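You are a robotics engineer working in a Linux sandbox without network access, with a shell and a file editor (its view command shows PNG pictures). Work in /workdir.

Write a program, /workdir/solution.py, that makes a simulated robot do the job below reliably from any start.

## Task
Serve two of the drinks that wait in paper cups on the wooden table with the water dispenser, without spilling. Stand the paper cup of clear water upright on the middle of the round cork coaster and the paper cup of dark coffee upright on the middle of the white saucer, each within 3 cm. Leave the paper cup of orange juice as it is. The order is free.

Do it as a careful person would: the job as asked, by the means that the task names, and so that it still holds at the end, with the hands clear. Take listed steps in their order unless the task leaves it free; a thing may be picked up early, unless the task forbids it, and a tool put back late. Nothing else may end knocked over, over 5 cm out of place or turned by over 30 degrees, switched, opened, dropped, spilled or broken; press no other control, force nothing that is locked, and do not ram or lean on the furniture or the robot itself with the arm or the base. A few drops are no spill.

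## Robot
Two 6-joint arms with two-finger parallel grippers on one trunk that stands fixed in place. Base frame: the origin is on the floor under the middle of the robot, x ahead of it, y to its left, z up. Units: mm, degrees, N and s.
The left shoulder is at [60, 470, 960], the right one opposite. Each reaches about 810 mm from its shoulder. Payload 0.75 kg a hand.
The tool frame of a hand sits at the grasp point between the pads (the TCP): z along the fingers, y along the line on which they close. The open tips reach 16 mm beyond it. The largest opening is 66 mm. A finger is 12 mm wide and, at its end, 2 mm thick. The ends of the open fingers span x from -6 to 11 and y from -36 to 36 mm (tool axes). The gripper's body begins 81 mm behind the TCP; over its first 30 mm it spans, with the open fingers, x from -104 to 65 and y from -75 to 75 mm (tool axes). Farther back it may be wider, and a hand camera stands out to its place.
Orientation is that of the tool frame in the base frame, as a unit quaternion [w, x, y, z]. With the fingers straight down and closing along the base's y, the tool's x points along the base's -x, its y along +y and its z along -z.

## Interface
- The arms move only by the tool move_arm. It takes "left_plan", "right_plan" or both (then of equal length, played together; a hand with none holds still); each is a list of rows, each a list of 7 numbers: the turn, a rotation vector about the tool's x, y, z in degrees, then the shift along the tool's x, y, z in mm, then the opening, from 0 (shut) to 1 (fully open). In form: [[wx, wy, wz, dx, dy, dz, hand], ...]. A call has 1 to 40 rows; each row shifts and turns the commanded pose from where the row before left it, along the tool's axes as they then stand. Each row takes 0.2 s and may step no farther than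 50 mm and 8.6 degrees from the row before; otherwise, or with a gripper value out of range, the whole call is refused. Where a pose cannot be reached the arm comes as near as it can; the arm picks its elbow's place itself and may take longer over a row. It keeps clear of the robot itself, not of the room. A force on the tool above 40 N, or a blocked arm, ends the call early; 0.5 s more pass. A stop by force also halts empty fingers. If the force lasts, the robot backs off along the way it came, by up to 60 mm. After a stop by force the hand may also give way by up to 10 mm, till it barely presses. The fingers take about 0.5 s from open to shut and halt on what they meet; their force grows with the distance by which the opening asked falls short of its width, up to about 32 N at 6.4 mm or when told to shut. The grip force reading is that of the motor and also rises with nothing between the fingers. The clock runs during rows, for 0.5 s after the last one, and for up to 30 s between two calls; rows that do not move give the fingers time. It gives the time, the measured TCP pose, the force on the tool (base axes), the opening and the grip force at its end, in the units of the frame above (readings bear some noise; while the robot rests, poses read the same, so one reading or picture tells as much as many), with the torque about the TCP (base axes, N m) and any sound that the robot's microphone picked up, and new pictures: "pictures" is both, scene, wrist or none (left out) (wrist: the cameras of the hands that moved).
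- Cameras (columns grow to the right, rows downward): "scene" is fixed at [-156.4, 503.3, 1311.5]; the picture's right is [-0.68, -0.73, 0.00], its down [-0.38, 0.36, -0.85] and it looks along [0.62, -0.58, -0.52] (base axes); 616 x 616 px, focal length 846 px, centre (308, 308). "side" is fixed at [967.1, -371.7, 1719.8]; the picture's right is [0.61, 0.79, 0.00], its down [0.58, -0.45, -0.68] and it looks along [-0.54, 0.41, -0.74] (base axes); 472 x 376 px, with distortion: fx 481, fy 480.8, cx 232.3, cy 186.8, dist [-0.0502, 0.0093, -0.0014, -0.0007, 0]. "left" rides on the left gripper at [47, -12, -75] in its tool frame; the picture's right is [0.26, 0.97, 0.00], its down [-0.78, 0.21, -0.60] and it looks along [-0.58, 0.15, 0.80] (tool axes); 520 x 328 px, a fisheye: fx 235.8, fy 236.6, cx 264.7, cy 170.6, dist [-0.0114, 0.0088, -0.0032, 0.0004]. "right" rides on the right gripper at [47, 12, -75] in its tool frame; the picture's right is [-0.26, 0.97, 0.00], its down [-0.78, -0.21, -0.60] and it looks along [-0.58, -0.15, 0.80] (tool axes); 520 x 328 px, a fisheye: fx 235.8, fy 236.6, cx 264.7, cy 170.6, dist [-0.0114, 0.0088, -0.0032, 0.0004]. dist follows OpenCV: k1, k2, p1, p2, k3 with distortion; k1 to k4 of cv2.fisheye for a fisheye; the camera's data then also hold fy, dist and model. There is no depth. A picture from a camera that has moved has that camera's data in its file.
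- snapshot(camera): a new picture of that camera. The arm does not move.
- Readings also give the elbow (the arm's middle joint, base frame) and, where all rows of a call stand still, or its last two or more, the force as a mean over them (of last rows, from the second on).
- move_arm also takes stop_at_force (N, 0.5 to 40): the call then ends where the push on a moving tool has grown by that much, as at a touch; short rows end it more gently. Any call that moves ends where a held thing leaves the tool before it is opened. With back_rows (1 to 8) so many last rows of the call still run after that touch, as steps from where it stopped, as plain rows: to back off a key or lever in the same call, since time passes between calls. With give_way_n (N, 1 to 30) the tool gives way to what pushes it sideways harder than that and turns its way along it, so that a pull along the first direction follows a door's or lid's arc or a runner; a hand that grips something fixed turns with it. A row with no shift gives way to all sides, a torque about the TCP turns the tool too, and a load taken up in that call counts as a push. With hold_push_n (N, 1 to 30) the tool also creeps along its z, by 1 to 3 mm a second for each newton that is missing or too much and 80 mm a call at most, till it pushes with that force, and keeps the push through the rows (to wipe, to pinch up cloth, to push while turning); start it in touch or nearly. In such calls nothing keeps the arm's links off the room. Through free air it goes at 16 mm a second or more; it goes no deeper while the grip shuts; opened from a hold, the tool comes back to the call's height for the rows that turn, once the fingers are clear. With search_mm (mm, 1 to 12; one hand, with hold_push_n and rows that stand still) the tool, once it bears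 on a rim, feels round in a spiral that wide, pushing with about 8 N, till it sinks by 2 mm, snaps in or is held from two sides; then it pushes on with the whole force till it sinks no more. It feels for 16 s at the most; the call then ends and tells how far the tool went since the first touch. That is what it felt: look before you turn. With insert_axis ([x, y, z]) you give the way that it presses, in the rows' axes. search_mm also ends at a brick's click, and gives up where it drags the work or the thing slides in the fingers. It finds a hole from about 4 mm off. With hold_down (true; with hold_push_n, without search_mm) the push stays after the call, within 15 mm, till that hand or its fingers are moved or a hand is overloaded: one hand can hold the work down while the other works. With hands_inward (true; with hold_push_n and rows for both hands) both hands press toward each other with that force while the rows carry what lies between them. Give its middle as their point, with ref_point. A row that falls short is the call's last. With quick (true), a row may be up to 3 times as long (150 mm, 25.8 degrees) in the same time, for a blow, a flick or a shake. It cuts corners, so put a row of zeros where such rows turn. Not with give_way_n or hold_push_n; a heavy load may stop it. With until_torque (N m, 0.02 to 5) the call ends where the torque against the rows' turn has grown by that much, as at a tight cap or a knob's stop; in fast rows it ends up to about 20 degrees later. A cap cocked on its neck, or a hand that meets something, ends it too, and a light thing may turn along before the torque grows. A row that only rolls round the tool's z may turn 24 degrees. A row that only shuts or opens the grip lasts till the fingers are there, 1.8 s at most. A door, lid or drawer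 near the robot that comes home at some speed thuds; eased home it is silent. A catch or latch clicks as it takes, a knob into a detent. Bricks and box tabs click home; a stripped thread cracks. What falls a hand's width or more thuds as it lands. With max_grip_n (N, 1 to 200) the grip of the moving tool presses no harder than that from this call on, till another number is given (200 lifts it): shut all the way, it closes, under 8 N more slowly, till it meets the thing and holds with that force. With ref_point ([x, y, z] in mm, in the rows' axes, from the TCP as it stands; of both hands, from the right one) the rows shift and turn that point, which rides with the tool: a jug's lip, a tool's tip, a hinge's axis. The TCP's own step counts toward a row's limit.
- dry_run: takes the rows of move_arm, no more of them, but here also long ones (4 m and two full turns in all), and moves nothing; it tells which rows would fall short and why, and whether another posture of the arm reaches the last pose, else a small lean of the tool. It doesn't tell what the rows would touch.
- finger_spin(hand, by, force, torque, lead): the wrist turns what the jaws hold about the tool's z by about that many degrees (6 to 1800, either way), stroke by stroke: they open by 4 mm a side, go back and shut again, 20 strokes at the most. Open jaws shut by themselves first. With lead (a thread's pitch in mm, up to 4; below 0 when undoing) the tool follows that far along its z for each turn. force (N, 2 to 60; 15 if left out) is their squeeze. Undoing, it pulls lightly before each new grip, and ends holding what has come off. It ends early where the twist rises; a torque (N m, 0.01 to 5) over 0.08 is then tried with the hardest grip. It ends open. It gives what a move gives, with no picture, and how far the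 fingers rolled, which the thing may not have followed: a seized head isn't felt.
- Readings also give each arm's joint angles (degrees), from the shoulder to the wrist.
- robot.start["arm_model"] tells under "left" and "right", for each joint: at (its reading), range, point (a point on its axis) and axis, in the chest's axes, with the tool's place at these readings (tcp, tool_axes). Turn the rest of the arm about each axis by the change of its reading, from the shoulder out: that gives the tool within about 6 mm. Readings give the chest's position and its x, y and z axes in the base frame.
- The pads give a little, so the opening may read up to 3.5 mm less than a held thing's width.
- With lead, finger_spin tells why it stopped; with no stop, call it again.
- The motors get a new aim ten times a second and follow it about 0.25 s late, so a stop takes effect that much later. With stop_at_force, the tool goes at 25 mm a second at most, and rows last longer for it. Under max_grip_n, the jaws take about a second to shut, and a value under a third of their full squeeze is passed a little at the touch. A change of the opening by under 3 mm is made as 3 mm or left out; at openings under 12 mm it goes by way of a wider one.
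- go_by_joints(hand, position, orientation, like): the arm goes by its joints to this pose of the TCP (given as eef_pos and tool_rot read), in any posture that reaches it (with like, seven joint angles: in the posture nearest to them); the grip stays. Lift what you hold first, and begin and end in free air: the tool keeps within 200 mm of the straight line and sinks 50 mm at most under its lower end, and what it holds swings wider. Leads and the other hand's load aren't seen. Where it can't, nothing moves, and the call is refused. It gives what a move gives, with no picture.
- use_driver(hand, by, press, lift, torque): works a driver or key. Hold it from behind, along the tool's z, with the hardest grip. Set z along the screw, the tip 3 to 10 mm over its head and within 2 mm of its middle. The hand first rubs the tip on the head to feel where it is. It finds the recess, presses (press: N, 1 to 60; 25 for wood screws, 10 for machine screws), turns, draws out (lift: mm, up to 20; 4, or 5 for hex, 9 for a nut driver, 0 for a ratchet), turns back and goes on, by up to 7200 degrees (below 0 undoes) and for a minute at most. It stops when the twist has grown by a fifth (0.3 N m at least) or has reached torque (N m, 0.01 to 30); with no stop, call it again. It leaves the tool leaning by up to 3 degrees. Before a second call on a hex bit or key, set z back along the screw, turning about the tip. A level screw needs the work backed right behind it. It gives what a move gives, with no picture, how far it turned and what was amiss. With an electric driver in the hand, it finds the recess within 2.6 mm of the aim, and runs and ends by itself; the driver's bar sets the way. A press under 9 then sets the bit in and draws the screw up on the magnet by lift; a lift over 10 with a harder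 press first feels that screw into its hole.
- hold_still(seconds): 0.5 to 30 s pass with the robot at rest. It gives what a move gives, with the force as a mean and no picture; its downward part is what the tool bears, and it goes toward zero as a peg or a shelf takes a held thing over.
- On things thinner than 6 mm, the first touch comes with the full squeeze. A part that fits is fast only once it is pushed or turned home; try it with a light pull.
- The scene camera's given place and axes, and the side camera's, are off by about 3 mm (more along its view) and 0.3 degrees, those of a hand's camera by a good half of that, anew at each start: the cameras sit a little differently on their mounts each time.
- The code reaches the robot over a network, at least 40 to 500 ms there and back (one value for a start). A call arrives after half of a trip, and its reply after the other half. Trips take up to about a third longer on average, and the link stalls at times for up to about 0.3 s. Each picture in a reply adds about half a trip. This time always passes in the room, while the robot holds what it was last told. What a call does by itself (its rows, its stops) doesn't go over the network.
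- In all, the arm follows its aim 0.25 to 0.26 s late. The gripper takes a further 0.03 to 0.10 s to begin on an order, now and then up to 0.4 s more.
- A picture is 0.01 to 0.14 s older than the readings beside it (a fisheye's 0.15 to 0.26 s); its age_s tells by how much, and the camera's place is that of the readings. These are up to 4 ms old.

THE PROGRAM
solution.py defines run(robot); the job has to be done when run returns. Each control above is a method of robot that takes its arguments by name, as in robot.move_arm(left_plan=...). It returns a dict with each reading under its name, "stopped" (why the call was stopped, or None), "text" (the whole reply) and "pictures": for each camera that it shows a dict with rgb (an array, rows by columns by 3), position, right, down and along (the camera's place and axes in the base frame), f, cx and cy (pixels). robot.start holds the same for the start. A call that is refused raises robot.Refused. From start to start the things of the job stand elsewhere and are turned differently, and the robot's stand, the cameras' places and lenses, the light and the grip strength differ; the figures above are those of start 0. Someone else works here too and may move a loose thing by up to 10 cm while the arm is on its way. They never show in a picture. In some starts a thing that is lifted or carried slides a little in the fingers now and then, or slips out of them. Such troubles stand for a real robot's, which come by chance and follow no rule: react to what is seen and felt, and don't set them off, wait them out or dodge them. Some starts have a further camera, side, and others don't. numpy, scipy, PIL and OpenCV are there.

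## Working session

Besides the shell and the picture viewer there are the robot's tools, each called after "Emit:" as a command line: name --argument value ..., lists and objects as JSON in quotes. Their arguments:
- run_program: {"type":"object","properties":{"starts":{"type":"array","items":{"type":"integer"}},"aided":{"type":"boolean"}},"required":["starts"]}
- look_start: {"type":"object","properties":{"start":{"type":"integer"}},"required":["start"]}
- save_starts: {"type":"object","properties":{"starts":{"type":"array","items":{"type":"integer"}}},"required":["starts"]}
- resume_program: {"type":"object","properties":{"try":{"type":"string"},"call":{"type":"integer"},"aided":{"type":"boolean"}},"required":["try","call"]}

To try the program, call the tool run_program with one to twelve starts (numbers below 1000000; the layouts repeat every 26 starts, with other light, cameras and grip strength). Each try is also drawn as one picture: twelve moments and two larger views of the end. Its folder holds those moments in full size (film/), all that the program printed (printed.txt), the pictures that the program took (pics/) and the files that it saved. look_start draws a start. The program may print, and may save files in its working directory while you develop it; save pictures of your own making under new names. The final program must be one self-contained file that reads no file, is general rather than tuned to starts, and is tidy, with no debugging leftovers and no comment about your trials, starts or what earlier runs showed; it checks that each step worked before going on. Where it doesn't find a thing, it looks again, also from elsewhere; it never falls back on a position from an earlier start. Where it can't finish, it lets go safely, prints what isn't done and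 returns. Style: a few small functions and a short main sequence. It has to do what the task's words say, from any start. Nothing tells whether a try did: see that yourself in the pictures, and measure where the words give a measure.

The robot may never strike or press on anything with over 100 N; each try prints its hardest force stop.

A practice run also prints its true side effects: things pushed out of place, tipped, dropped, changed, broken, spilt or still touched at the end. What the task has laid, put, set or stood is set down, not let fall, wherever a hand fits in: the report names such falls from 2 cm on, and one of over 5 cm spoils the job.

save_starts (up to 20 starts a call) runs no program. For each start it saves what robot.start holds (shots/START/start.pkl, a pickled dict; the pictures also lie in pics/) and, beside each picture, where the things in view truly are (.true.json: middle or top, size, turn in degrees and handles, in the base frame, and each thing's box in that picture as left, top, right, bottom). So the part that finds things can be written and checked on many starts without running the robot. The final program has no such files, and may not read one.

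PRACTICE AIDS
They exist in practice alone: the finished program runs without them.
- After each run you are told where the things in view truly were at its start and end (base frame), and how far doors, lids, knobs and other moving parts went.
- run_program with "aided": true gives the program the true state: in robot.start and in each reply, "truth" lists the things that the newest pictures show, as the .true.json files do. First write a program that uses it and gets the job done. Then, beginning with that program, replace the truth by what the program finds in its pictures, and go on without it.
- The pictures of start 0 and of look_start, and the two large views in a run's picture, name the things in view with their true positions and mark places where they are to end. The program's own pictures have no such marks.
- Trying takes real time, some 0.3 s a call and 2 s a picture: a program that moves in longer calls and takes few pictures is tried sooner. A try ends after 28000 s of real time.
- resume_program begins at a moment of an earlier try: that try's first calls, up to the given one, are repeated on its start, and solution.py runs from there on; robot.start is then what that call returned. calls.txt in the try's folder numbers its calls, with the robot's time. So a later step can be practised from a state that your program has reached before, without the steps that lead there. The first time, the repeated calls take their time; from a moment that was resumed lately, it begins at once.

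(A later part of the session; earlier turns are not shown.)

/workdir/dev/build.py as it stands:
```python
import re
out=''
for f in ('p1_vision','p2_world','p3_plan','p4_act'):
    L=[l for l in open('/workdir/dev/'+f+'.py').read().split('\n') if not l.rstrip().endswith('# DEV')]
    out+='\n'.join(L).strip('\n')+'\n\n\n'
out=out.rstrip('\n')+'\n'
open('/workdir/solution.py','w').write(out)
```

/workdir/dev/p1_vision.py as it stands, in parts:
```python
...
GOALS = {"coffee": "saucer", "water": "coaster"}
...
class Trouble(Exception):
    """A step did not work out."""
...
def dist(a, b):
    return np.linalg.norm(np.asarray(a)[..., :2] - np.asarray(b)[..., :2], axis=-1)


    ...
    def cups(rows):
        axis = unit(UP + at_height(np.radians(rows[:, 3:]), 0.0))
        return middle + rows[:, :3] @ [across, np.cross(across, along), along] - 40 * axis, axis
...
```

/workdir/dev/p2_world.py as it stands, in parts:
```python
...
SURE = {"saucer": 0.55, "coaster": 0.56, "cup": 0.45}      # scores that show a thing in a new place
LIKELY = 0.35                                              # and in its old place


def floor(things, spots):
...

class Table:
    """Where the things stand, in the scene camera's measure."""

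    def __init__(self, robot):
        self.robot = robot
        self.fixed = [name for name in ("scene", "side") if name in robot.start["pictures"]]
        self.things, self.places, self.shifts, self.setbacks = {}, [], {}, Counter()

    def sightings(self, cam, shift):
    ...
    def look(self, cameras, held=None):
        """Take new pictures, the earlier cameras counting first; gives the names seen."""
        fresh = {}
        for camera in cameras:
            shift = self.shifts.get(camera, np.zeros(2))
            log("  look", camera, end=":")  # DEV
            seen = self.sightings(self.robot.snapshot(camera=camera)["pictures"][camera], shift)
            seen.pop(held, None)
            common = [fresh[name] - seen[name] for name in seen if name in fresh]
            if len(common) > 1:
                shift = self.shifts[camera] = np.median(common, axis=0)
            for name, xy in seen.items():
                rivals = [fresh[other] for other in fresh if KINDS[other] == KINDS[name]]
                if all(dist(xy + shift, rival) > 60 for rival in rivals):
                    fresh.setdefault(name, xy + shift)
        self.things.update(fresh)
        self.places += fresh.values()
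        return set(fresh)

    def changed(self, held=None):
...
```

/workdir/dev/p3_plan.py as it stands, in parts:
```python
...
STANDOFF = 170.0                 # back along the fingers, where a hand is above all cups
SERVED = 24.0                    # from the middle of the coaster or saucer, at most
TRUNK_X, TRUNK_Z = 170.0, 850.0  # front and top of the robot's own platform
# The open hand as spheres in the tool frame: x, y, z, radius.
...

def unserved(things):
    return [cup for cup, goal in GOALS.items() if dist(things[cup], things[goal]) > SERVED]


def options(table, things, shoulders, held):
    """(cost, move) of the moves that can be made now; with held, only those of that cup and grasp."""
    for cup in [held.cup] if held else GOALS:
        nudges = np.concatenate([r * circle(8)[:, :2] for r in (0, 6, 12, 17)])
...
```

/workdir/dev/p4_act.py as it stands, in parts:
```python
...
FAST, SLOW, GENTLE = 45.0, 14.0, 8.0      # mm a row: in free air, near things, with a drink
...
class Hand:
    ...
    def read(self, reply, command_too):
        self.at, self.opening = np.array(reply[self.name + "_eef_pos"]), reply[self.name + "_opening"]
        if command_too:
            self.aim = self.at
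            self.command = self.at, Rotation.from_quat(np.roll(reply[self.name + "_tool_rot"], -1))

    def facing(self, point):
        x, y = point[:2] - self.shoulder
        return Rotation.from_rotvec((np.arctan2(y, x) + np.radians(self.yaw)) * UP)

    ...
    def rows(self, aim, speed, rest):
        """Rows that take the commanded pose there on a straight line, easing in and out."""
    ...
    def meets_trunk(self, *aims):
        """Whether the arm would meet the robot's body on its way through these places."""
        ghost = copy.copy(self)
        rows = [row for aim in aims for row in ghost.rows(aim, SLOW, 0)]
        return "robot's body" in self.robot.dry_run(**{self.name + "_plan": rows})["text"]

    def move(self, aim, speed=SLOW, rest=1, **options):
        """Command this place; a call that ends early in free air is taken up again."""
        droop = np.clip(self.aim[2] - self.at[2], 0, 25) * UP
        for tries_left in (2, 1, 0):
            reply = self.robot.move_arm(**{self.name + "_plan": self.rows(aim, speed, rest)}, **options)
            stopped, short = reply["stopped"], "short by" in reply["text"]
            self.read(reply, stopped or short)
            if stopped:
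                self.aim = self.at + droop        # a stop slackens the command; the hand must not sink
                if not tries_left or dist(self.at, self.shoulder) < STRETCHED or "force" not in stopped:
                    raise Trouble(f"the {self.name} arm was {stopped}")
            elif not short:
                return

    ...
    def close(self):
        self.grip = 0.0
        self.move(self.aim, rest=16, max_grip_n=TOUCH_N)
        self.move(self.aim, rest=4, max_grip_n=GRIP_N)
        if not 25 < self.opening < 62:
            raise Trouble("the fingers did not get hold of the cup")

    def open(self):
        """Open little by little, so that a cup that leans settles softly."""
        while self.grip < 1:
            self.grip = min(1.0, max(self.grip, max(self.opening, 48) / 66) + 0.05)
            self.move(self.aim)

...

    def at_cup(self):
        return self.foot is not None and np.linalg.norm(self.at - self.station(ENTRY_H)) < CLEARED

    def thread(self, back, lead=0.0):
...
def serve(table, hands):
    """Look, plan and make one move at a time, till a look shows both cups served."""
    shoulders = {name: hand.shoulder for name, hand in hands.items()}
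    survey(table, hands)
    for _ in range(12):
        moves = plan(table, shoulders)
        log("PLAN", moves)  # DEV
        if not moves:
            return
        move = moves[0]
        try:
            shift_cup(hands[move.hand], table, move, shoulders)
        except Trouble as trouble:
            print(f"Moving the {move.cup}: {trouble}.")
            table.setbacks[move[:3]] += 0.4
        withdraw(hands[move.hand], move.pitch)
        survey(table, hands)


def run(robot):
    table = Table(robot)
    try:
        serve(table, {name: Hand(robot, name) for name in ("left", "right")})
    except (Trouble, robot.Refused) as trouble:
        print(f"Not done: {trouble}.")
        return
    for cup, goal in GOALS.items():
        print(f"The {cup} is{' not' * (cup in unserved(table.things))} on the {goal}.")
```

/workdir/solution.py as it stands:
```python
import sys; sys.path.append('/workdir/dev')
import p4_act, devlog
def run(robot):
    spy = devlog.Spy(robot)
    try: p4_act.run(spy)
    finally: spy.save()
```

```bash
cd /workdir; python - <<'E'
p='dev/p2_world.py'; s=open(p).read()
s=s.replace('''LIKELY = 0.35                                              # and in its old place
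''','''LIKELY = 0.35                                              # and in its old place
SERVED = 24.0                                              # from the middle of the coaster or saucer, at most
''')
s=s.replace('''class Table:''','''def unserved(things):
    """The cups that are not known to stand in their places."""
    return [cup for cup, goal in GOALS.items()
            if {cup, goal} - set(things) or dist(things[cup], things[goal]) > SERVED]


class Table:''')
s=s.replace('''        """Take new pictures, the earlier cameras counting first; gives the names seen."""''','''        """Take new pictures, the earlier cameras counting first; gives the names seen, or hidden by their cups."""''')
s=s.replace('''        return set(fresh)
''','''        return {*fresh, *(GOALS[cup] for cup in GOALS if cup in fresh and cup not in unserved(self.things))}
''')
open(p,'w').write(s)
p='dev/p3_plan.py'; s=open(p).read()
s=s.replace('''SERVED = 24.0                    # from the middle of the coaster or saucer, at most
''','')
s=s.replace('''def unserved(things):
    return [cup for cup, goal in GOALS.items() if dist(things[cup], things[goal]) > SERVED]


''','')
open(p,'w').write(s)
p='dev/p4_act.py'; s=open(p).read()
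s=s.replace('''    except (Trouble, robot.Refused) as trouble:
        print(f"Not done: {trouble}.")
        return
    for cup, goal in GOALS.items():
        print(f"The {cup} is{' not' * (cup in unserved(table.things))} on the {goal}.")''','''    except Trouble as trouble:
        print(f"Giving up: {trouble}.")
    for cup, goal in GOALS.items():
        served = cup not in unserved(table.things)
        print(f"The {cup} is on the {goal}." if served else f"Not done: the {cup} is not on the {goal}.")''')
s=s.replace('''            reply = self.robot.move_arm(**{self.name + "_plan": self.rows(aim, speed, rest)}, **options)
''','''            try:
                reply = self.robot.move_arm(**{self.name + "_plan": self.rows(aim, speed, rest)}, **options)
            except self.robot.Refused as refusal:
                raise Trouble(f"a move was refused ({refusal})") from None
''')
open(p,'w').write(s)
E
python dev/build.py; sed -n '/^# ---.* moving/,/^class Hold/p' solution.py | sed -n 1,125p
```

```text
# ---------------------------------------------------------------- moving

FAST, SLOW, GENTLE = 45.0, 14.0, 8.0      # mm a row: in free air, near things, with a drink
OVERHEAD = 950.0                          # a height at which a hand passes over everything
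PARK = (10, 370)                          # degrees inward and mm from the shoulder
LOOKOUTS = ((30, 450), (50, 520))
STRETCHED = 680.0                         # from here out, the joints' friction can read as a push
DROOP = 14.0                              # by which a hand sinks when it starts back up, at a middling reach
CLEARED = 44.0                            # back along the fingers, where they are past a cup's rim
SHALLOW = 4.5                             # short of the cup's axis, where it hangs straightest
TOUCH_N, GRIP_N = 3.0, 5.5                # the jaws overshoot as they meet the cup, and it is frail
CLEAR = 25.0                              # of a carried cup over what it passes


class Hand:
    """One arm. Its fingers point away from the shoulder, which keeps the wrist from flipping."""

    def __init__(self, robot, name):
        self.robot, self.name, self.grip, self.pitch, self.yaw = robot, name, 1.0, 90.0, 0.0
        self.shoulder = np.add(robot.start["arm_model"][name]["point"][1], robot.start["chest position"])[:2]
        self.leans = []                   # the true vertical as its camera saw it, in the facing frame
        self.foot = None                  # of the cup at hand, in the hand's own measure
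        self.read(robot.start, True)

    def read(self, reply, command_too):
        self.at, self.opening = np.array(reply[self.name + "_eef_pos"]), reply[self.name + "_opening"]
        if command_too:
            self.aim = self.at
            self.command = self.at, Rotation.from_quat(np.roll(reply[self.name + "_tool_rot"], -1))

    def facing(self, point):
        x, y = point[:2] - self.shoulder
        return Rotation.from_rotvec((np.arctan2(y, x) + np.radians(self.yaw)) * UP)

    def levelling(self):
        """The turn from the hand's read attitude to its true one, in the facing frame."""
        return Rotation.from_rotvec(np.cross(np.median(self.leans or [UP], axis=0), UP))

    def attitude(self):
        """The attitude, in the facing frame, that truly gives the fingers their slope and level pads."""
        roll, tip, _ = self.levelling().as_rotvec(degrees=True)
        roll /= np.cos(np.radians(self.pitch))
        return Rotation.from_euler("YZ", [90 + self.pitch - tip, -roll], degrees=True)

    def rows(self, aim, speed, rest):
        """Rows that take the commanded pose there on a straight line, easing in and out."""
        start, first = self.aim, self.facing(self.aim).inv() * self.command[1]
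        swing = (first.inv() * self.attitude()).as_rotvec()
        angle = np.linalg.norm(swing) + (self.facing(aim) * self.facing(start).inv()).magnitude()
        count = min(int(1.6 * max(np.linalg.norm(aim - start), 430 * angle) / speed) + 2, 40 - rest)
        rows = []
        for share in [*(1 - np.cos(np.linspace(0, np.pi, count + 1)[1:])) / 2] + [1] * rest:
            point = start + share * (aim - start)
            turn = self.facing(point) * first * Rotation.from_rotvec(share * swing)
            into_tool = self.command[1].inv()
            step = (into_tool * turn).as_rotvec(degrees=True), into_tool.apply(point - self.command[0])
            rows.append([*np.concatenate(step).tolist(), self.grip])
            self.aim, self.command = point, (point, turn)
        return rows

    def meets_trunk(self, *aims):
        """Whether the arm would meet the robot's body on its way through these places."""
        ghost = copy.copy(self)
        rows = [row for aim in aims for row in ghost.rows(aim, SLOW, 0)]
        return "robot's body" in self.robot.dry_run(**{self.name + "_plan": rows})["text"]

    def move(self, aim, speed=SLOW, rest=1, **options):
        """Command this place; a call that ends early in free air is taken up again."""
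        droop = np.clip(self.aim[2] - self.at[2], 0, 25) * UP
        for tries_left in (2, 1, 0):
            try:
                reply = self.robot.move_arm(**{self.name + "_plan": self.rows(aim, speed, rest)}, **options)
            except self.robot.Refused as refusal:
                raise Trouble(f"a move was refused ({refusal})") from None
            stopped, short = reply["stopped"], "short by" in reply["text"]
            self.read(reply, stopped or short)
            if stopped:
                self.aim = self.at + droop        # a stop slackens the command; the hand must not sink
                if not tries_left or dist(self.at, self.shoulder) < STRETCHED or "force" not in stopped:
                    raise Trouble(f"the {self.name} arm was {stopped}")
            elif not short:
                return

    def steer(self, target, speed=SLOW):
        """Move by what the readings lack, since the soft joints trail their command."""
        self.move(self.aim + target - self.at, speed)

    def close(self):
        self.grip = 0.0
        self.move(self.aim, rest=16, max_grip_n=TOUCH_N)
        self.move(self.aim, rest=4, max_grip_n=GRIP_N)
        if not 25 < self.opening < 62:
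            raise Trouble("the fingers did not get hold of the cup")

    def open(self):
        """Open little by little, so that a cup that leans settles softly."""
        while self.grip < 1:
            self.grip = min(1.0, max(self.grip, max(self.opening, 48) / 66) + 0.05)
            self.move(self.aim)

    def hover(self, inward, radius):
        """Wait high over the table, fingers down."""
        heading = np.radians(inward) * -np.sign(self.shoulder[1])
        aim = at_height(self.shoulder + radius * np.array([np.cos(heading), np.sin(heading)]), OVERHEAD + 30)
        if np.linalg.norm(aim - self.aim) < 1:
            return
        self.leans, self.pitch = [], 80.0
        turn = self.facing(aim) * self.attitude()
        try:
            reply = self.robot.go_by_joints(hand=self.name, position=aim.tolist(), like=[0, 0, 0, 100, 0, 65, 0],
                                            orientation=np.roll(turn.as_quat(), 1).tolist())
        except self.robot.Refused:
            return self.move(aim, FAST)
        self.aim, self.command = aim, (aim, turn)
        self.read(reply, reply["stopped"])

    def view(self):
        """A picture of the hand's camera, its pose turned level about the grasp point."""
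        cam = self.robot.snapshot(camera=self.name)["pictures"][self.name]
        level = self.facing(self.at) * self.levelling() * self.facing(self.at).inv()
        return {**cam, **{axis: level.apply(cam[axis]) for axis in AXES},
                "position": self.at + level.apply(cam["position"] - self.at)}

    def sight_cup(self, reach, level=False):
        """Find the cup at hand anew, within reach of where it was; its axis tells the true vertical."""
```

```bash
cd /workdir; python - <<'E'
p='dev/p4_act.py'; s=open(p).read()
s=s.replace('''            try:
                reply = self.robot.move_arm(**{self.name + "_plan": self.rows(aim, speed, rest)}, **options)
            except self.robot.Refused as refusal:
                raise Trouble(f"a move was refused ({refusal})") from None
''','''            reply = self.robot.move_arm(**{self.name + "_plan": self.rows(aim, speed, rest)}, **options)
''')
s=s.replace('''    except Trouble as trouble:
        print(f"Giving up''','''    except (Trouble, robot.Refused) as trouble:
        print(f"Giving up''')
s=s.replace('''    def meets_trunk(self, *aims):
        """Whether the arm would meet the robot's body on its way through these places."""
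        ghost = copy.copy(self)
        rows = [row for aim in aims for row in ghost.rows(aim, SLOW, 0)]
''','''    def meets_trunk(self, first, *further):
        """Whether the arm would meet the robot's body on its way through these places."""
        ghost = copy.copy(self)
        rows = ghost.rows(first, FAST, 0) + [row for aim in further for row in ghost.rows(aim, SLOW, 0)]
''')
s=s.replace('''        self.robot, self.name, self.grip, self.pitch, self.yaw = robot, name, 1.0, 90.0, 0.0
''','''        self.robot, self.name, self.grip = robot, name, 1.0
        self.pitch, self.yaw = 90.0, 0.0  # of the fingers: down from level, and aside from the arm's plane
''')
s=s.replace('''    def read(self, reply, command_too):
''','''    def read(self, reply, command_too):
        """Note the readings; after a call that ended early, the command is where the hand is."""
''')
s=s.replace('''    def facing(self, point):
''','''    def facing(self, point):
        """The frame with x level, the way the fingers head at this point, and z up."""
''')
s=s.replace('''    def close(self):
''','''    def close(self):
        """Touch the cup lightly, then firm the grip."""
''')
s=s.replace('''    def at_cup(self):
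''','''    def at_cup(self):
        """Whether the fingers are still round the cup."""
''')
open(p,'w').write(s)
E
python dev/build.py; awk 'length>120{print FILENAME": "FNR": "length}' solution.py
python - <<'E'
import ast,re,collections
src=open('/workdir/solution.py').read(); t=ast.parse(src)
names=[]
for n in ast.walk(t):
    if isinstance(n,(ast.FunctionDef,ast.ClassDef)): names.append(n.name)
for n in t.body:
    if isinstance(n,ast.Assign):
        names+= [x.id for tg in n.targets for x in ast.walk(tg) if isinstance(x,ast.Name)]
    if isinstance(n,(ast.Import,ast.ImportFrom)): names+=[a.asname or a.name for a in n.names]
print([n for n in names if len(re.findall(r'\b'+n+r'\b',src))<2])
print(sorted(((n.end_lineno-n.lineno+1,n.name) for n in ast.walk(t) if isinstance(n,ast.FunctionDef)),reverse=True)[:8])
E
sed -n '/^# ---.* the job/,$p' solution.py | head -60; sed -n '/^def back_off/,$p' solution.py; sed -n 1,20p solution.py
```

```text
['run']
[(27, 'cup_score'), (24, 'slipped'), (18, 'sightings'), (18, 'set_down'), (18, 'pick'), (18, 'options'), (18, 'carry'), (17, 'look')]
# ---------------------------------------------------------------- the job

def survey(table, hands):
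    """Clear the view and find everything, from elsewhere if need be."""
    for hand in hands.values():
        hand.hover(*PARK)
    wanted = {*GOALS, *GOALS.values()} if table.things else set(KINDS)
    wanted -= table.look(table.fixed)
    for hand in hands.values():
        for lookout in (PARK, *LOOKOUTS):
            if wanted:
                hand.hover(*lookout)
                wanted -= table.look([*table.fixed, hand.name])
        hand.hover(*PARK)
    if wanted - {"juice"}:
        raise Trouble("can't find the " + " or the ".join(sorted(wanted)))


def approach(hand, table):
    """Slide the open fingers round the cup, low down, steering by the hand's camera."""
    hand.move(at_height(hand.station(ENTRY_H, STANDOFF)[:2], OVERHEAD), FAST)
    hand.move(hand.station(ENTRY_H, STANDOFF))
    for back, reach in ((120, 48), (80, 15), (45, 9), (22, 6), (0, 6)):
        if back in (120, 45) and table.changed():
            raise Trouble("something has been moved")
        hand.sight_cup(reach, level=True)
        hand.thread(back)


def pick(hand, table, move):
    """Take the cup gently. The fingers creep up to the grasp from below: sticky joints don't reverse well."""
    xy = table.things[move.cup]
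    place = hand.foot = at_height(xy, floor(table.things, xy))
    hand.pitch = move.pitch
    approach(hand, table)
    hand.sight_cup(6)
    for leeway in (3.5, 5, 8):
        for _ in range(5):
            if hand.at[2] < hand.station(GRASP_H)[2] - 2:
                hand.steer(hand.station(GRASP_H), GENTLE)
        hand.sight_cup(6)
        if np.linalg.norm(hand.station(GRASP_H) - hand.at) < leeway:
            hand.close()
            return Hold(hand, place)
        hand.steer(hand.station(ENTRY_H))
        hand.thread(0)
    raise Trouble("the fingers did not get round the cup")


def carry_height(things, move, shoulder, end):
    """How high the cup's foot has to be on its way to this place."""
    if carry_gap(things, move.cup, shoulder, move.pitch, end[None])[0] < 8:
        return RIM_H + SEAT_H + CLEAR
    over_saucer = dist(np.linspace(things[move.cup], end), things["saucer"]).min() < 125
    return CLEAR + (EDGES["saucer"][1] if over_saucer else SEAT_H)


def carry(hold, table, move, shoulders):
    """Carry the cup low and in short legs, minding moved things; gives the move as it ended."""
    for _ in range(12):
def back_off(hand):
    """Draw the open fingers off the cup, low down; where the trunk is in the way, swing round the cup first."""
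    hand.steer(hand.station(ENTRY_H + 5), GENTLE)
    for hand.yaw in -np.sign(hand.shoulder[1]) * np.array([0, 8, 16, -8, -16, 24]):
        if not hand.meets_trunk(hand.station(ENTRY_H), hand.station(ENTRY_H - 8, 12), hand.station(ENTRY_H - 8, 80)):
            break
    droop, lowest = DROOP * (dist(hand.at, hand.shoulder) / 580) ** 2, hand.aim[2]
    for back in (0, 14, 30, 55, 55, 60, 60):
        with contextlib.suppress(Trouble):
            hand.sight_cup(9)
        if not hand.at_cup():
            hand.yaw = 0.0
            return hand.thread(80)
        hand.thread(back, np.clip(droop + lowest - hand.aim[2], 0, droop) * (back == 14))
    raise Trouble(f"the {hand.name} hand can't get clear of the cup")


def withdraw(hand, pitch):
    """Let go and take the hand away, back along its fingers and then up."""
    hand.open()
    hand.pitch = pitch
    if hand.at_cup():
        back_off(hand)
    back = max(0.0, STANDOFF - (hand.at[2] - TABLE - ENTRY_H) / np.sin(np.radians(hand.pitch)))
    hand.move(hand.aim - back * finger_axis(hand.shoulder, hand.aim, hand.pitch))
    hand.move(at_height(hand.aim[:2], OVERHEAD), FAST)


def serve(table, hands):
    """Look, plan and make one move at a time, till a look shows both cups served."""
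    shoulders = {name: hand.shoulder for name, hand in hands.items()}
    survey(table, hands)
    for _ in range(12):
        moves = plan(table, shoulders)
        if not moves:
            return
        move = moves[0]
        try:
            shift_cup(hands[move.hand], table, move, shoulders)
        except Trouble as trouble:
            print(f"Moving the {move.cup}: {trouble}.")
            table.setbacks[move[:3]] += 0.4
        withdraw(hands[move.hand], move.pitch)
        survey(table, hands)


def run(robot):
    table = Table(robot)
    try:
        serve(table, {name: Hand(robot, name) for name in ("left", "right")})
    except (Trouble, robot.Refused) as trouble:
        print(f"Giving up: {trouble}.")
    for cup, goal in GOALS.items():
        served = cup not in unserved(table.things)
        print(f"The {cup} is on the {goal}." if served else f"Not done: the {cup} is not on the {goal}.")
"""Serve the water on the cork coaster and the coffee on the saucer.

A cup's rim is wider than the jaws open, so a cup is taken by its tapered
body, from the side, with the fingers sloping down. Lengths are in mm.
"""
import contextlib
import copy
import heapq
import itertools
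from collections import Counter, namedtuple

import cv2
import numpy as np
from scipy.spatial.transform import Rotation

UP = np.array([0.0, 0.0, 1.0])
AXES = ("right", "down", "along")                         # of a camera
TABLE = 750.0
FOOT_R, WALL_R, RIM_R, RIM_H = 25.0, 34.3, 35.0, 78.5     # the paper cup
TAPER = (WALL_R - FOOT_R) / RIM_H
```

Emit:
run_program --starts '[260,261,262,263,264,265,266,267,268,269,270,271]'

```text
start 260: the program ran to its end; ended at 229 s after 161 calls; force stops 0; side effects: none; picture: runs/034_start260/film.png
truly, at the start (base frame, mm): paper cup middle [543.0, 78.0, 790.0], turned -113.0 degrees; coaster top [471.0, -14.0, 756.0], turned 127.0 degrees; paper cup middle [441.0, 211.0, 790.0], turned 52.0 degrees; saucer top [302.0, 151.0, 756.0], turned -45.0 degrees; coaster middle [471.0, -14.0, 753.0], turned 127.0 degrees; saucer middle [302.0, 151.0, 760.0], turned -45.0 degrees; paper cup middle [556.0, 448.0, 790.0], turned -45.0 degrees
truly, at the end (base frame, mm): paper cup middle [473.0, -16.0, 796.0], turned -127.0 degrees; coaster top [471.0, -15.0, 756.0], turned 127.0 degrees; paper cup middle [297.0, 154.0, 796.0], turned 30.0 degrees; saucer top [302.0, 151.0, 756.0], turned -45.0 degrees; paper cup middle [556.0, 448.0, 790.0], turned -45.0 degrees; saucer middle [302.0, 151.0, 760.0], turned -45.0 degrees
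truly, parts that move: hot tap lever turns from 0 (shut) to 13 (open) degrees: -0 at the start, -0 to -0 on the way, -0 at the end; cold tap lever turns from 0 (shut) to 13 (open) degrees: -0 at the start, -0 to -0 on the way, -0 at the end
The coffee is on the saucer.
The water is on the coaster.

start 261: the program ran to its end; ended at 206 s after 151 calls; force stops 0; side effects: none; picture: runs/034_start261/film.png
truly, at the start (base frame, mm): paper cup middle [556.0, 11.0, 790.0], turned 131.0 degrees; coaster top [462.0, -51.0, 756.0], turned 143.0 degrees; paper cup middle [468.0, 176.0, 790.0], turned -177.0 degrees; saucer top [375.0, 77.0, 756.0], turned -45.0 degrees; saucer middle [375.0, 77.0, 760.0], turned -45.0 degrees; coaster middle [462.0, -51.0, 753.0], turned 143.0 degrees; paper cup middle [630.0, 374.0, 790.0], turned -45.0 degrees
truly, at the end (base frame, mm): paper cup middle [462.0, -52.0, 796.0], turned 133.0 degrees; coaster top [462.0, -51.0, 756.0], turned 143.0 degrees; paper cup middle [374.0, 79.0, 796.0], turned 167.0 degrees; saucer top [375.0, 77.0, 756.0], turned -45.0 degrees; paper cup middle [630.0, 374.0, 790.0], turned -45.0 degrees; saucer middle [375.0, 77.0, 760.0], turned -45.0 degrees; coaster middle [462.0, -51.0, 753.0], turned 143.0 degrees
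truly, parts that move: hot tap lever turns from 0 (shut) to 13 (open) degrees: -0 at the start, -0 to -0 on the way, -0 at the end; cold tap lever turns from 0 (shut) to 13 (open) degrees: -0 at the start, -0 to -0 on the way, -0 at the end
The coffee is on the saucer.
The water is on the coaster.

start 262: the program ran to its end; ended at 205 s after 166 calls; force stops 0; side effects: none; picture: runs/034_start262/film.png
truly, at the start (base frame, mm): paper cup middle [569.0, -57.0, 790.0], turned -146.0 degrees; coaster top [409.0, -133.0, 756.0], turned -38.0 degrees; paper cup middle [535.0, 209.0, 790.0], turned -176.0 degrees; saucer top [350.0, 114.0, 756.0], turned -56.0 degrees; coaster middle [409.0, -133.0, 753.0], turned -38.0 degrees; paper cup middle [624.0, 370.0, 790.0], turned -45.0 degrees; saucer middle [350.0, 114.0, 760.0], turned -56.0 degrees; hot tap lever middle [763.0, -136.0, 913.0], turned to -0.0 degrees (shut 0.0, open 13.0)
truly, at the end (base frame, mm): paper cup middle [409.0, -133.0, 796.0], turned -143.0 degrees; coaster top [409.0, -133.0, 756.0], turned -38.0 degrees; paper cup middle [353.0, 112.0, 796.0], turned 162.0 degrees; saucer top [350.0, 114.0, 756.0], turned -56.0 degrees; paper cup middle [624.0, 370.0, 790.0], turned -45.0 degrees; coaster middle [409.0, -133.0, 753.0], turned -38.0 degrees; saucer middle [350.0, 114.0, 760.0], turned -56.0 degrees; hot tap lever middle [763.0, -136.0, 913.0], turned to -0.0 degrees (shut 0.0, open 13.0)
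truly, parts that move: hot tap lever turns from 0 (shut) to 13 (open) degrees: -0 at the start, -0 to -0 on the way, -0 at the end; cold tap lever turns from 0 (shut) to 13 (open) degrees: -0 at the start, -0 to -0 on the way, -0 at the end
The coffee is on the saucer.
The water is on the coaster.

start 263: the program ran to its end; ended at 226 s after 159 calls; force stops 0; side effects: none; picture: runs/034_start263/film.png
truly, at the start (base frame, mm): paper cup middle [606.0, 69.0, 790.0], turned 9.0 degrees; coaster top [532.0, -66.0, 756.0], turned 131.0 degrees; paper cup middle [531.0, 235.0, 790.0], turned 158.0 degrees; saucer top [356.0, 95.0, 756.0], turned -31.0 degrees; saucer middle [356.0, 95.0, 760.0], turned -31.0 degrees; coaster middle [532.0, -66.0, 753.0], turned 131.0 degrees; paper cup middle [640.0, 456.0, 790.0], turned -45.0 degrees
truly, at the end (base frame, mm): paper cup middle [530.0, -61.0, 796.0], turned -3.0 degrees; coaster top [532.0, -66.0, 756.0], turned 131.0 degrees; paper cup middle [361.0, 98.0, 796.0], turned 135.0 degrees; saucer top [356.0, 95.0, 756.0], turned -31.0 degrees; paper cup middle [640.0, 456.0, 790.0], turned -45.0 degrees; saucer middle [356.0, 95.0, 760.0], turned -31.0 degrees; coaster middle [532.0, -66.0, 753.0], turned 131.0 degrees
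truly, parts that move: hot tap lever turns from 0 (shut) to 13 (open) degrees: -0 at the start, -0 to -0 on the way, -0 at the end; cold tap lever turns from 0 (shut) to 13 (open) degrees: -0 at the start, -0 to -0 on the way, -0 at the end
The coffee is on the saucer.
The water is on the coaster.

start 264: the program ran to its end; ended at 302 s after 233 calls; force stops 0; side effects: none; picture: runs/034_start264/film.png
truly, at the start (base frame, mm): paper cup middle [617.0, 70.0, 790.0], turned 97.0 degrees; coaster top [479.0, -1.0, 756.0], turned -36.0 degrees; paper cup middle [561.0, 193.0, 790.0], turned -160.0 degrees; saucer top [363.0, 92.0, 756.0], turned -43.0 degrees; coaster middle [479.0, -1.0, 753.0], turned -36.0 degrees; saucer middle [363.0, 92.0, 760.0], turned -43.0 degrees; paper cup middle [617.0, 433.0, 790.0], turned -45.0 degrees; hot tap lever middle [798.0, -29.0, 913.0], turned to -0.0 degrees (shut 0.0, open 13.0)
truly, at the end (base frame, mm): paper cup middle [481.0, -3.0, 796.0], turned 82.0 degrees; coaster top [479.0, -2.0, 756.0], turned -36.0 degrees; paper cup middle [355.0, 93.0, 796.0], turned 177.0 degrees; saucer top [363.0, 92.0, 756.0], turned -43.0 degrees; paper cup middle [617.0, 433.0, 790.0], turned -45.0 degrees; saucer middle [363.0, 92.0, 760.0], turned -43.0 degrees
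truly, parts that move: hot tap lever turns from 0 (shut) to 13 (open) degrees: -0 at the start, -0 to -0 on the way, -0 at the end; cold tap lever turns from 0 (shut) to 13 (open) degrees: -0 at the start, -0 to -0 on the way, -0 at the end
The coffee is on the saucer.
The water is on the coaster.

start 265: the program ran to its end; ended at 246 s after 169 calls; force stops 0; side effects: none; picture: runs/034_start265/film.png
truly, at the start (base frame, mm): paper cup middle [601.0, 51.0, 790.0], turned -66.0 degrees; coaster top [493.0, -51.0, 756.0], turned -136.0 degrees; paper cup middle [533.0, 180.0, 790.0], turned 159.0 degrees; saucer top [348.0, 105.0, 756.0], turned -45.0 degrees; paper cup middle [602.0, 402.0, 790.0], turned -45.0 degrees; coaster middle [493.0, -51.0, 753.0], turned -136.0 degrees; saucer middle [348.0, 105.0, 760.0], turned -45.0 degrees
truly, at the end (base frame, mm): paper cup middle [493.0, -58.0, 796.0], turned -80.0 degrees; coaster top [493.0, -52.0, 756.0], turned -136.0 degrees; paper cup middle [349.0, 101.0, 796.0], turned 138.0 degrees; saucer top [348.0, 105.0, 756.0], turned -45.0 degrees; paper cup middle [602.0, 402.0, 790.0], turned -45.0 degrees; saucer middle [348.0, 105.0, 760.0], turned -45.0 degrees; coaster middle [493.0, -52.0, 753.0], turned -136.0 degrees
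truly, parts that move: hot tap lever turns from 0 (shut) to 13 (open) degrees: -0 at the start, -0 to -0 on the way, -0 at the end; cold tap lever turns from 0 (shut) to 13 (open) degrees: -0 at the start, -0 to -0 on the way, -0 at the end
The coffee is on the saucer.
The water is on the coaster.

start 266: the program ran to its end; ended at 381 s after 260 calls; force stops 0; side effects: none; picture: runs/034_start266/film.png
truly, at the start (base frame, mm): paper cup middle [475.0, 75.0, 790.0], turned -3.0 degrees; coaster top [376.0, 4.0, 756.0], turned 51.0 degrees; paper cup middle [398.0, 183.0, 790.0], turned 87.0 degrees; saucer top [267.0, 115.0, 756.0], turned -45.0 degrees; paper cup middle [521.0, 412.0, 790.0], turned -45.0 degrees; coaster middle [376.0, 4.0, 753.0], turned 51.0 degrees; saucer middle [267.0, 115.0, 760.0], turned -45.0 degrees
truly, at the end (base frame, mm): paper cup middle [378.0, 9.0, 796.0], turned 1.0 degrees; coaster top [376.0, 4.0, 756.0], turned 51.0 degrees; paper cup middle [284.0, 121.0, 796.0], turned 67.0 degrees; saucer top [267.0, 115.0, 756.0], turned -45.0 degrees; paper cup middle [521.0, 412.0, 790.0], turned -45.0 degrees; saucer middle [267.0, 115.0, 760.0], turned -45.0 degrees
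truly, parts that move: hot tap lever turns from 0 (shut) to 13 (open) degrees: -0 at the start, -0 to -0 on the way, -0 at the end; cold tap lever turns from 0 (shut) to 13 (open) degrees: -0 at the start, -0 to -0 on the way, -0 at the end
Moving the coffee: the hand can't get down there.
The coffee is on the saucer.
The water is on the coaster.

start 267: the program ran to its end; ended at 217 s after 152 calls; force stops 0; side effects: none; picture: runs/034_start267/film.png
truly, at the start (base frame, mm): paper cup middle [577.0, -62.0, 790.0], turned 147.0 degrees; coaster top [466.0, -127.0, 756.0], turned -45.0 degrees; paper cup middle [477.0, 171.0, 790.0], turned 72.0 degrees; saucer top [387.0, 33.0, 756.0], turned -32.0 degrees; coaster middle [466.0, -127.0, 753.0], turned -45.0 degrees; saucer middle [387.0, 33.0, 760.0], turned -32.0 degrees; paper cup middle [600.0, 333.0, 790.0], turned -45.0 degrees; hot tap lever middle [833.0, -136.0, 913.0], turned to -0.0 degrees (shut 0.0, open 13.0)
truly, at the end (base frame, mm): paper cup middle [470.0, -129.0, 796.0], turned 148.0 degrees; coaster top [466.0, -126.0, 756.0], turned -45.0 degrees; paper cup middle [383.0, 28.0, 796.0], turned 53.0 degrees; saucer top [387.0, 33.0, 756.0], turned -32.0 degrees; paper cup middle [600.0, 333.0, 790.0], turned -45.0 degrees; coaster middle [466.0, -126.0, 753.0], turned -45.0 degrees; saucer middle [387.0, 33.0, 760.0], turned -32.0 degrees
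truly, parts that move: hot tap lever turns from 0 (shut) to 13 (open) degrees: -0 at the start, -0 to -0 on the way, -0 at the end; cold tap lever turns from 0 (shut) to 13 (open) degrees: -0 at the start, -0 to -0 on the way, -0 at the end
The coffee is on the saucer.
The water is on the coaster.

start 268: the program ran to its end; ended at 258 s after 181 calls; force stops 0; side effects: none; picture: runs/034_start268/film.png
truly, at the start (base frame, mm): paper cup middle [550.0, 40.0, 790.0], turned 174.0 degrees; coaster top [472.0, -64.0, 756.0], turned -160.0 degrees; paper cup middle [462.0, 180.0, 790.0], turned 118.0 degrees; saucer top [338.0, 95.0, 756.0], turned 145.0 degrees; saucer middle [338.0, 95.0, 760.0], turned 145.0 degrees; coaster middle [472.0, -64.0, 753.0], turned -160.0 degrees; paper cup middle [591.0, 342.0, 790.0], turned -45.0 degrees; hot tap lever middle [763.0, -64.0, 913.0], turned to -0.0 degrees (shut 0.0, open 13.0)
truly, at the end (base frame, mm): paper cup middle [475.0, -64.0, 796.0], turned 171.0 degrees; coaster top [472.0, -64.0, 756.0], turned -160.0 degrees; paper cup middle [339.0, 92.0, 796.0], turned 99.0 degrees; saucer top [338.0, 95.0, 756.0], turned 145.0 degrees; paper cup middle [591.0, 342.0, 790.0], turned -45.0 degrees; saucer middle [338.0, 95.0, 760.0], turned 145.0 degrees; coaster middle [472.0, -64.0, 753.0], turned -160.0 degrees
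truly, parts that move: hot tap lever turns from 0 (shut) to 13 (open) degrees: -0 at the start, -0 to -0 on the way, -0 at the end; cold tap lever turns from 0 (shut) to 13 (open) degrees: -0 at the start, -0 to -0 on the way, -0 at the end
The coffee is on the saucer.
The water is on the coaster.

start 269: the program ran to its end; ended at 230 s after 167 calls; force stops 0; side effects: none; picture: runs/034_start269/film.png
truly, at the start (base frame, mm): paper cup middle [634.0, 71.0, 790.0], turned 0.0 degrees; coaster top [520.0, -32.0, 756.0], turned -26.0 degrees; paper cup middle [580.0, 240.0, 790.0], turned -109.0 degrees; saucer top [407.0, 156.0, 756.0], turned -22.0 degrees; coaster middle [520.0, -32.0, 753.0], turned -26.0 degrees; paper cup middle [660.0, 414.0, 790.0], turned -45.0 degrees; saucer middle [407.0, 156.0, 760.0], turned -22.0 degrees
truly, at the end (base frame, mm): paper cup middle [521.0, -35.0, 796.0], turned -14.0 degrees; coaster top [520.0, -32.0, 756.0], turned -26.0 degrees; paper cup middle [403.0, 154.0, 796.0], turned -123.0 degrees; saucer top [407.0, 156.0, 756.0], turned -22.0 degrees; paper cup middle [660.0, 414.0, 790.0], turned -45.0 degrees; saucer middle [407.0, 156.0, 760.0], turned -22.0 degrees; coaster middle [520.0, -32.0, 753.0], turned -26.0 degrees
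truly, parts that move: hot tap lever turns from 0 (shut) to 13 (open) degrees: -0 at the start, -0 to -0 on the way, -0 at the end; cold tap lever turns from 0 (shut) to 13 (open) degrees: -0 at the start, -0 to -0 on the way, -0 at the end; dispenser power switch turns from -12 (shut) to 12 (open) degrees: -12 at the start, -12 to -12 on the way, -12 at the end
The coffee is on the saucer.
The water is on the coaster.

start 270: the program ran to its end; ended at 346 s after 244 calls; force stops 0; side effects: none; picture: runs/034_start270/film.png
truly, at the start (base frame, mm): paper cup middle [592.0, 128.0, 790.0], turned -155.0 degrees; coaster top [512.0, -7.0, 756.0], turned -23.0 degrees; paper cup middle [525.0, 255.0, 790.0], turned -177.0 degrees; saucer top [420.0, 148.0, 756.0], turned 132.0 degrees; saucer middle [420.0, 148.0, 760.0], turned 132.0 degrees; coaster middle [512.0, -7.0, 753.0], turned -23.0 degrees; paper cup middle [656.0, 419.0, 790.0], turned -45.0 degrees
truly, at the end (base frame, mm): paper cup middle [515.0, -16.0, 796.0], turned -168.0 degrees; coaster top [512.0, -8.0, 756.0], turned -23.0 degrees; paper cup middle [413.0, 141.0, 796.0], turned 161.0 degrees; saucer top [420.0, 148.0, 756.0], turned 132.0 degrees; paper cup middle [656.0, 419.0, 790.0], turned -45.0 degrees; saucer middle [420.0, 148.0, 760.0], turned 132.0 degrees
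truly, parts that move: hot tap lever turns from 0 (shut) to 13 (open) degrees: -0 at the start, -0 to -0 on the way, -0 at the end; cold tap lever turns from 0 (shut) to 13 (open) degrees: -0 at the start, -0 to -0 on the way, -0 at the end
The coffee is on the saucer.
The water is on the coaster.

start 271: the program ran to its end; ended at 299 s after 225 calls; force stops 0; side effects: none; picture: runs/034_start271/film.png
truly, at the start (base frame, mm): paper cup middle [617.0, 95.0, 790.0], turned -143.0 degrees; coaster top [597.0, -66.0, 756.0], turned -41.0 degrees; paper cup middle [520.0, 274.0, 790.0], turned 159.0 degrees; saucer top [376.0, 157.0, 756.0], turned -64.0 degrees; saucer middle [376.0, 157.0, 760.0], turned -64.0 degrees; coaster middle [597.0, -66.0, 753.0], turned -41.0 degrees
truly, at the end (base frame, mm): paper cup middle [595.0, -66.0, 796.0], turned -158.0 degrees; coaster top [597.0, -66.0, 756.0], turned -41.0 degrees; paper cup middle [375.0, 160.0, 796.0], turned 135.0 degrees; saucer top [376.0, 157.0, 756.0], turned -64.0 degrees; paper cup middle [661.0, 478.0, 790.0], turned -45.0 degrees; saucer middle [376.0, 157.0, 760.0], turned -64.0 degrees; coaster middle [597.0, -66.0, 753.0], turned -41.0 degrees
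truly, parts that move: hot tap lever turns from 0 (shut) to 13 (open) degrees: -0 at the start, -0 to -0 on the way, -0 at the end; cold tap lever turns from 0 (shut) to 13 (open) degrees: -0 at the start, -0 to -0 on the way, -0 at the end; dispenser power switch turns from -12 (shut) to 12 (open) degrees: -12 at the start, -12 to -12 on the way, -12 at the end
The coffee is on the saucer.
The water is on the coaster.
```

```bash
cd /workdir; ls; ls runs | tail -15; wc solution.py; md5sum solution.py; cat runs/034_start266/printed.txt; ls runs/034_start266
```

```text
dev
pics
runs
shots
solution.py
start0
view
033_start152
033_start153
033_start154
034_start260
034_start261
034_start262
034_start263
034_start264
034_start265
034_start266
034_start267
034_start268
034_start269
034_start270
034_start271
  824  4966 39177 solution.py
08c1b9b07bbaf13d21adbc735b9593a2  solution.py
Moving the coffee: the hand can't get down there.
The coffee is on the saucer.
The water is on the coaster.
calls.txt
film
film.png
pics
printed.txt
solution.py
```

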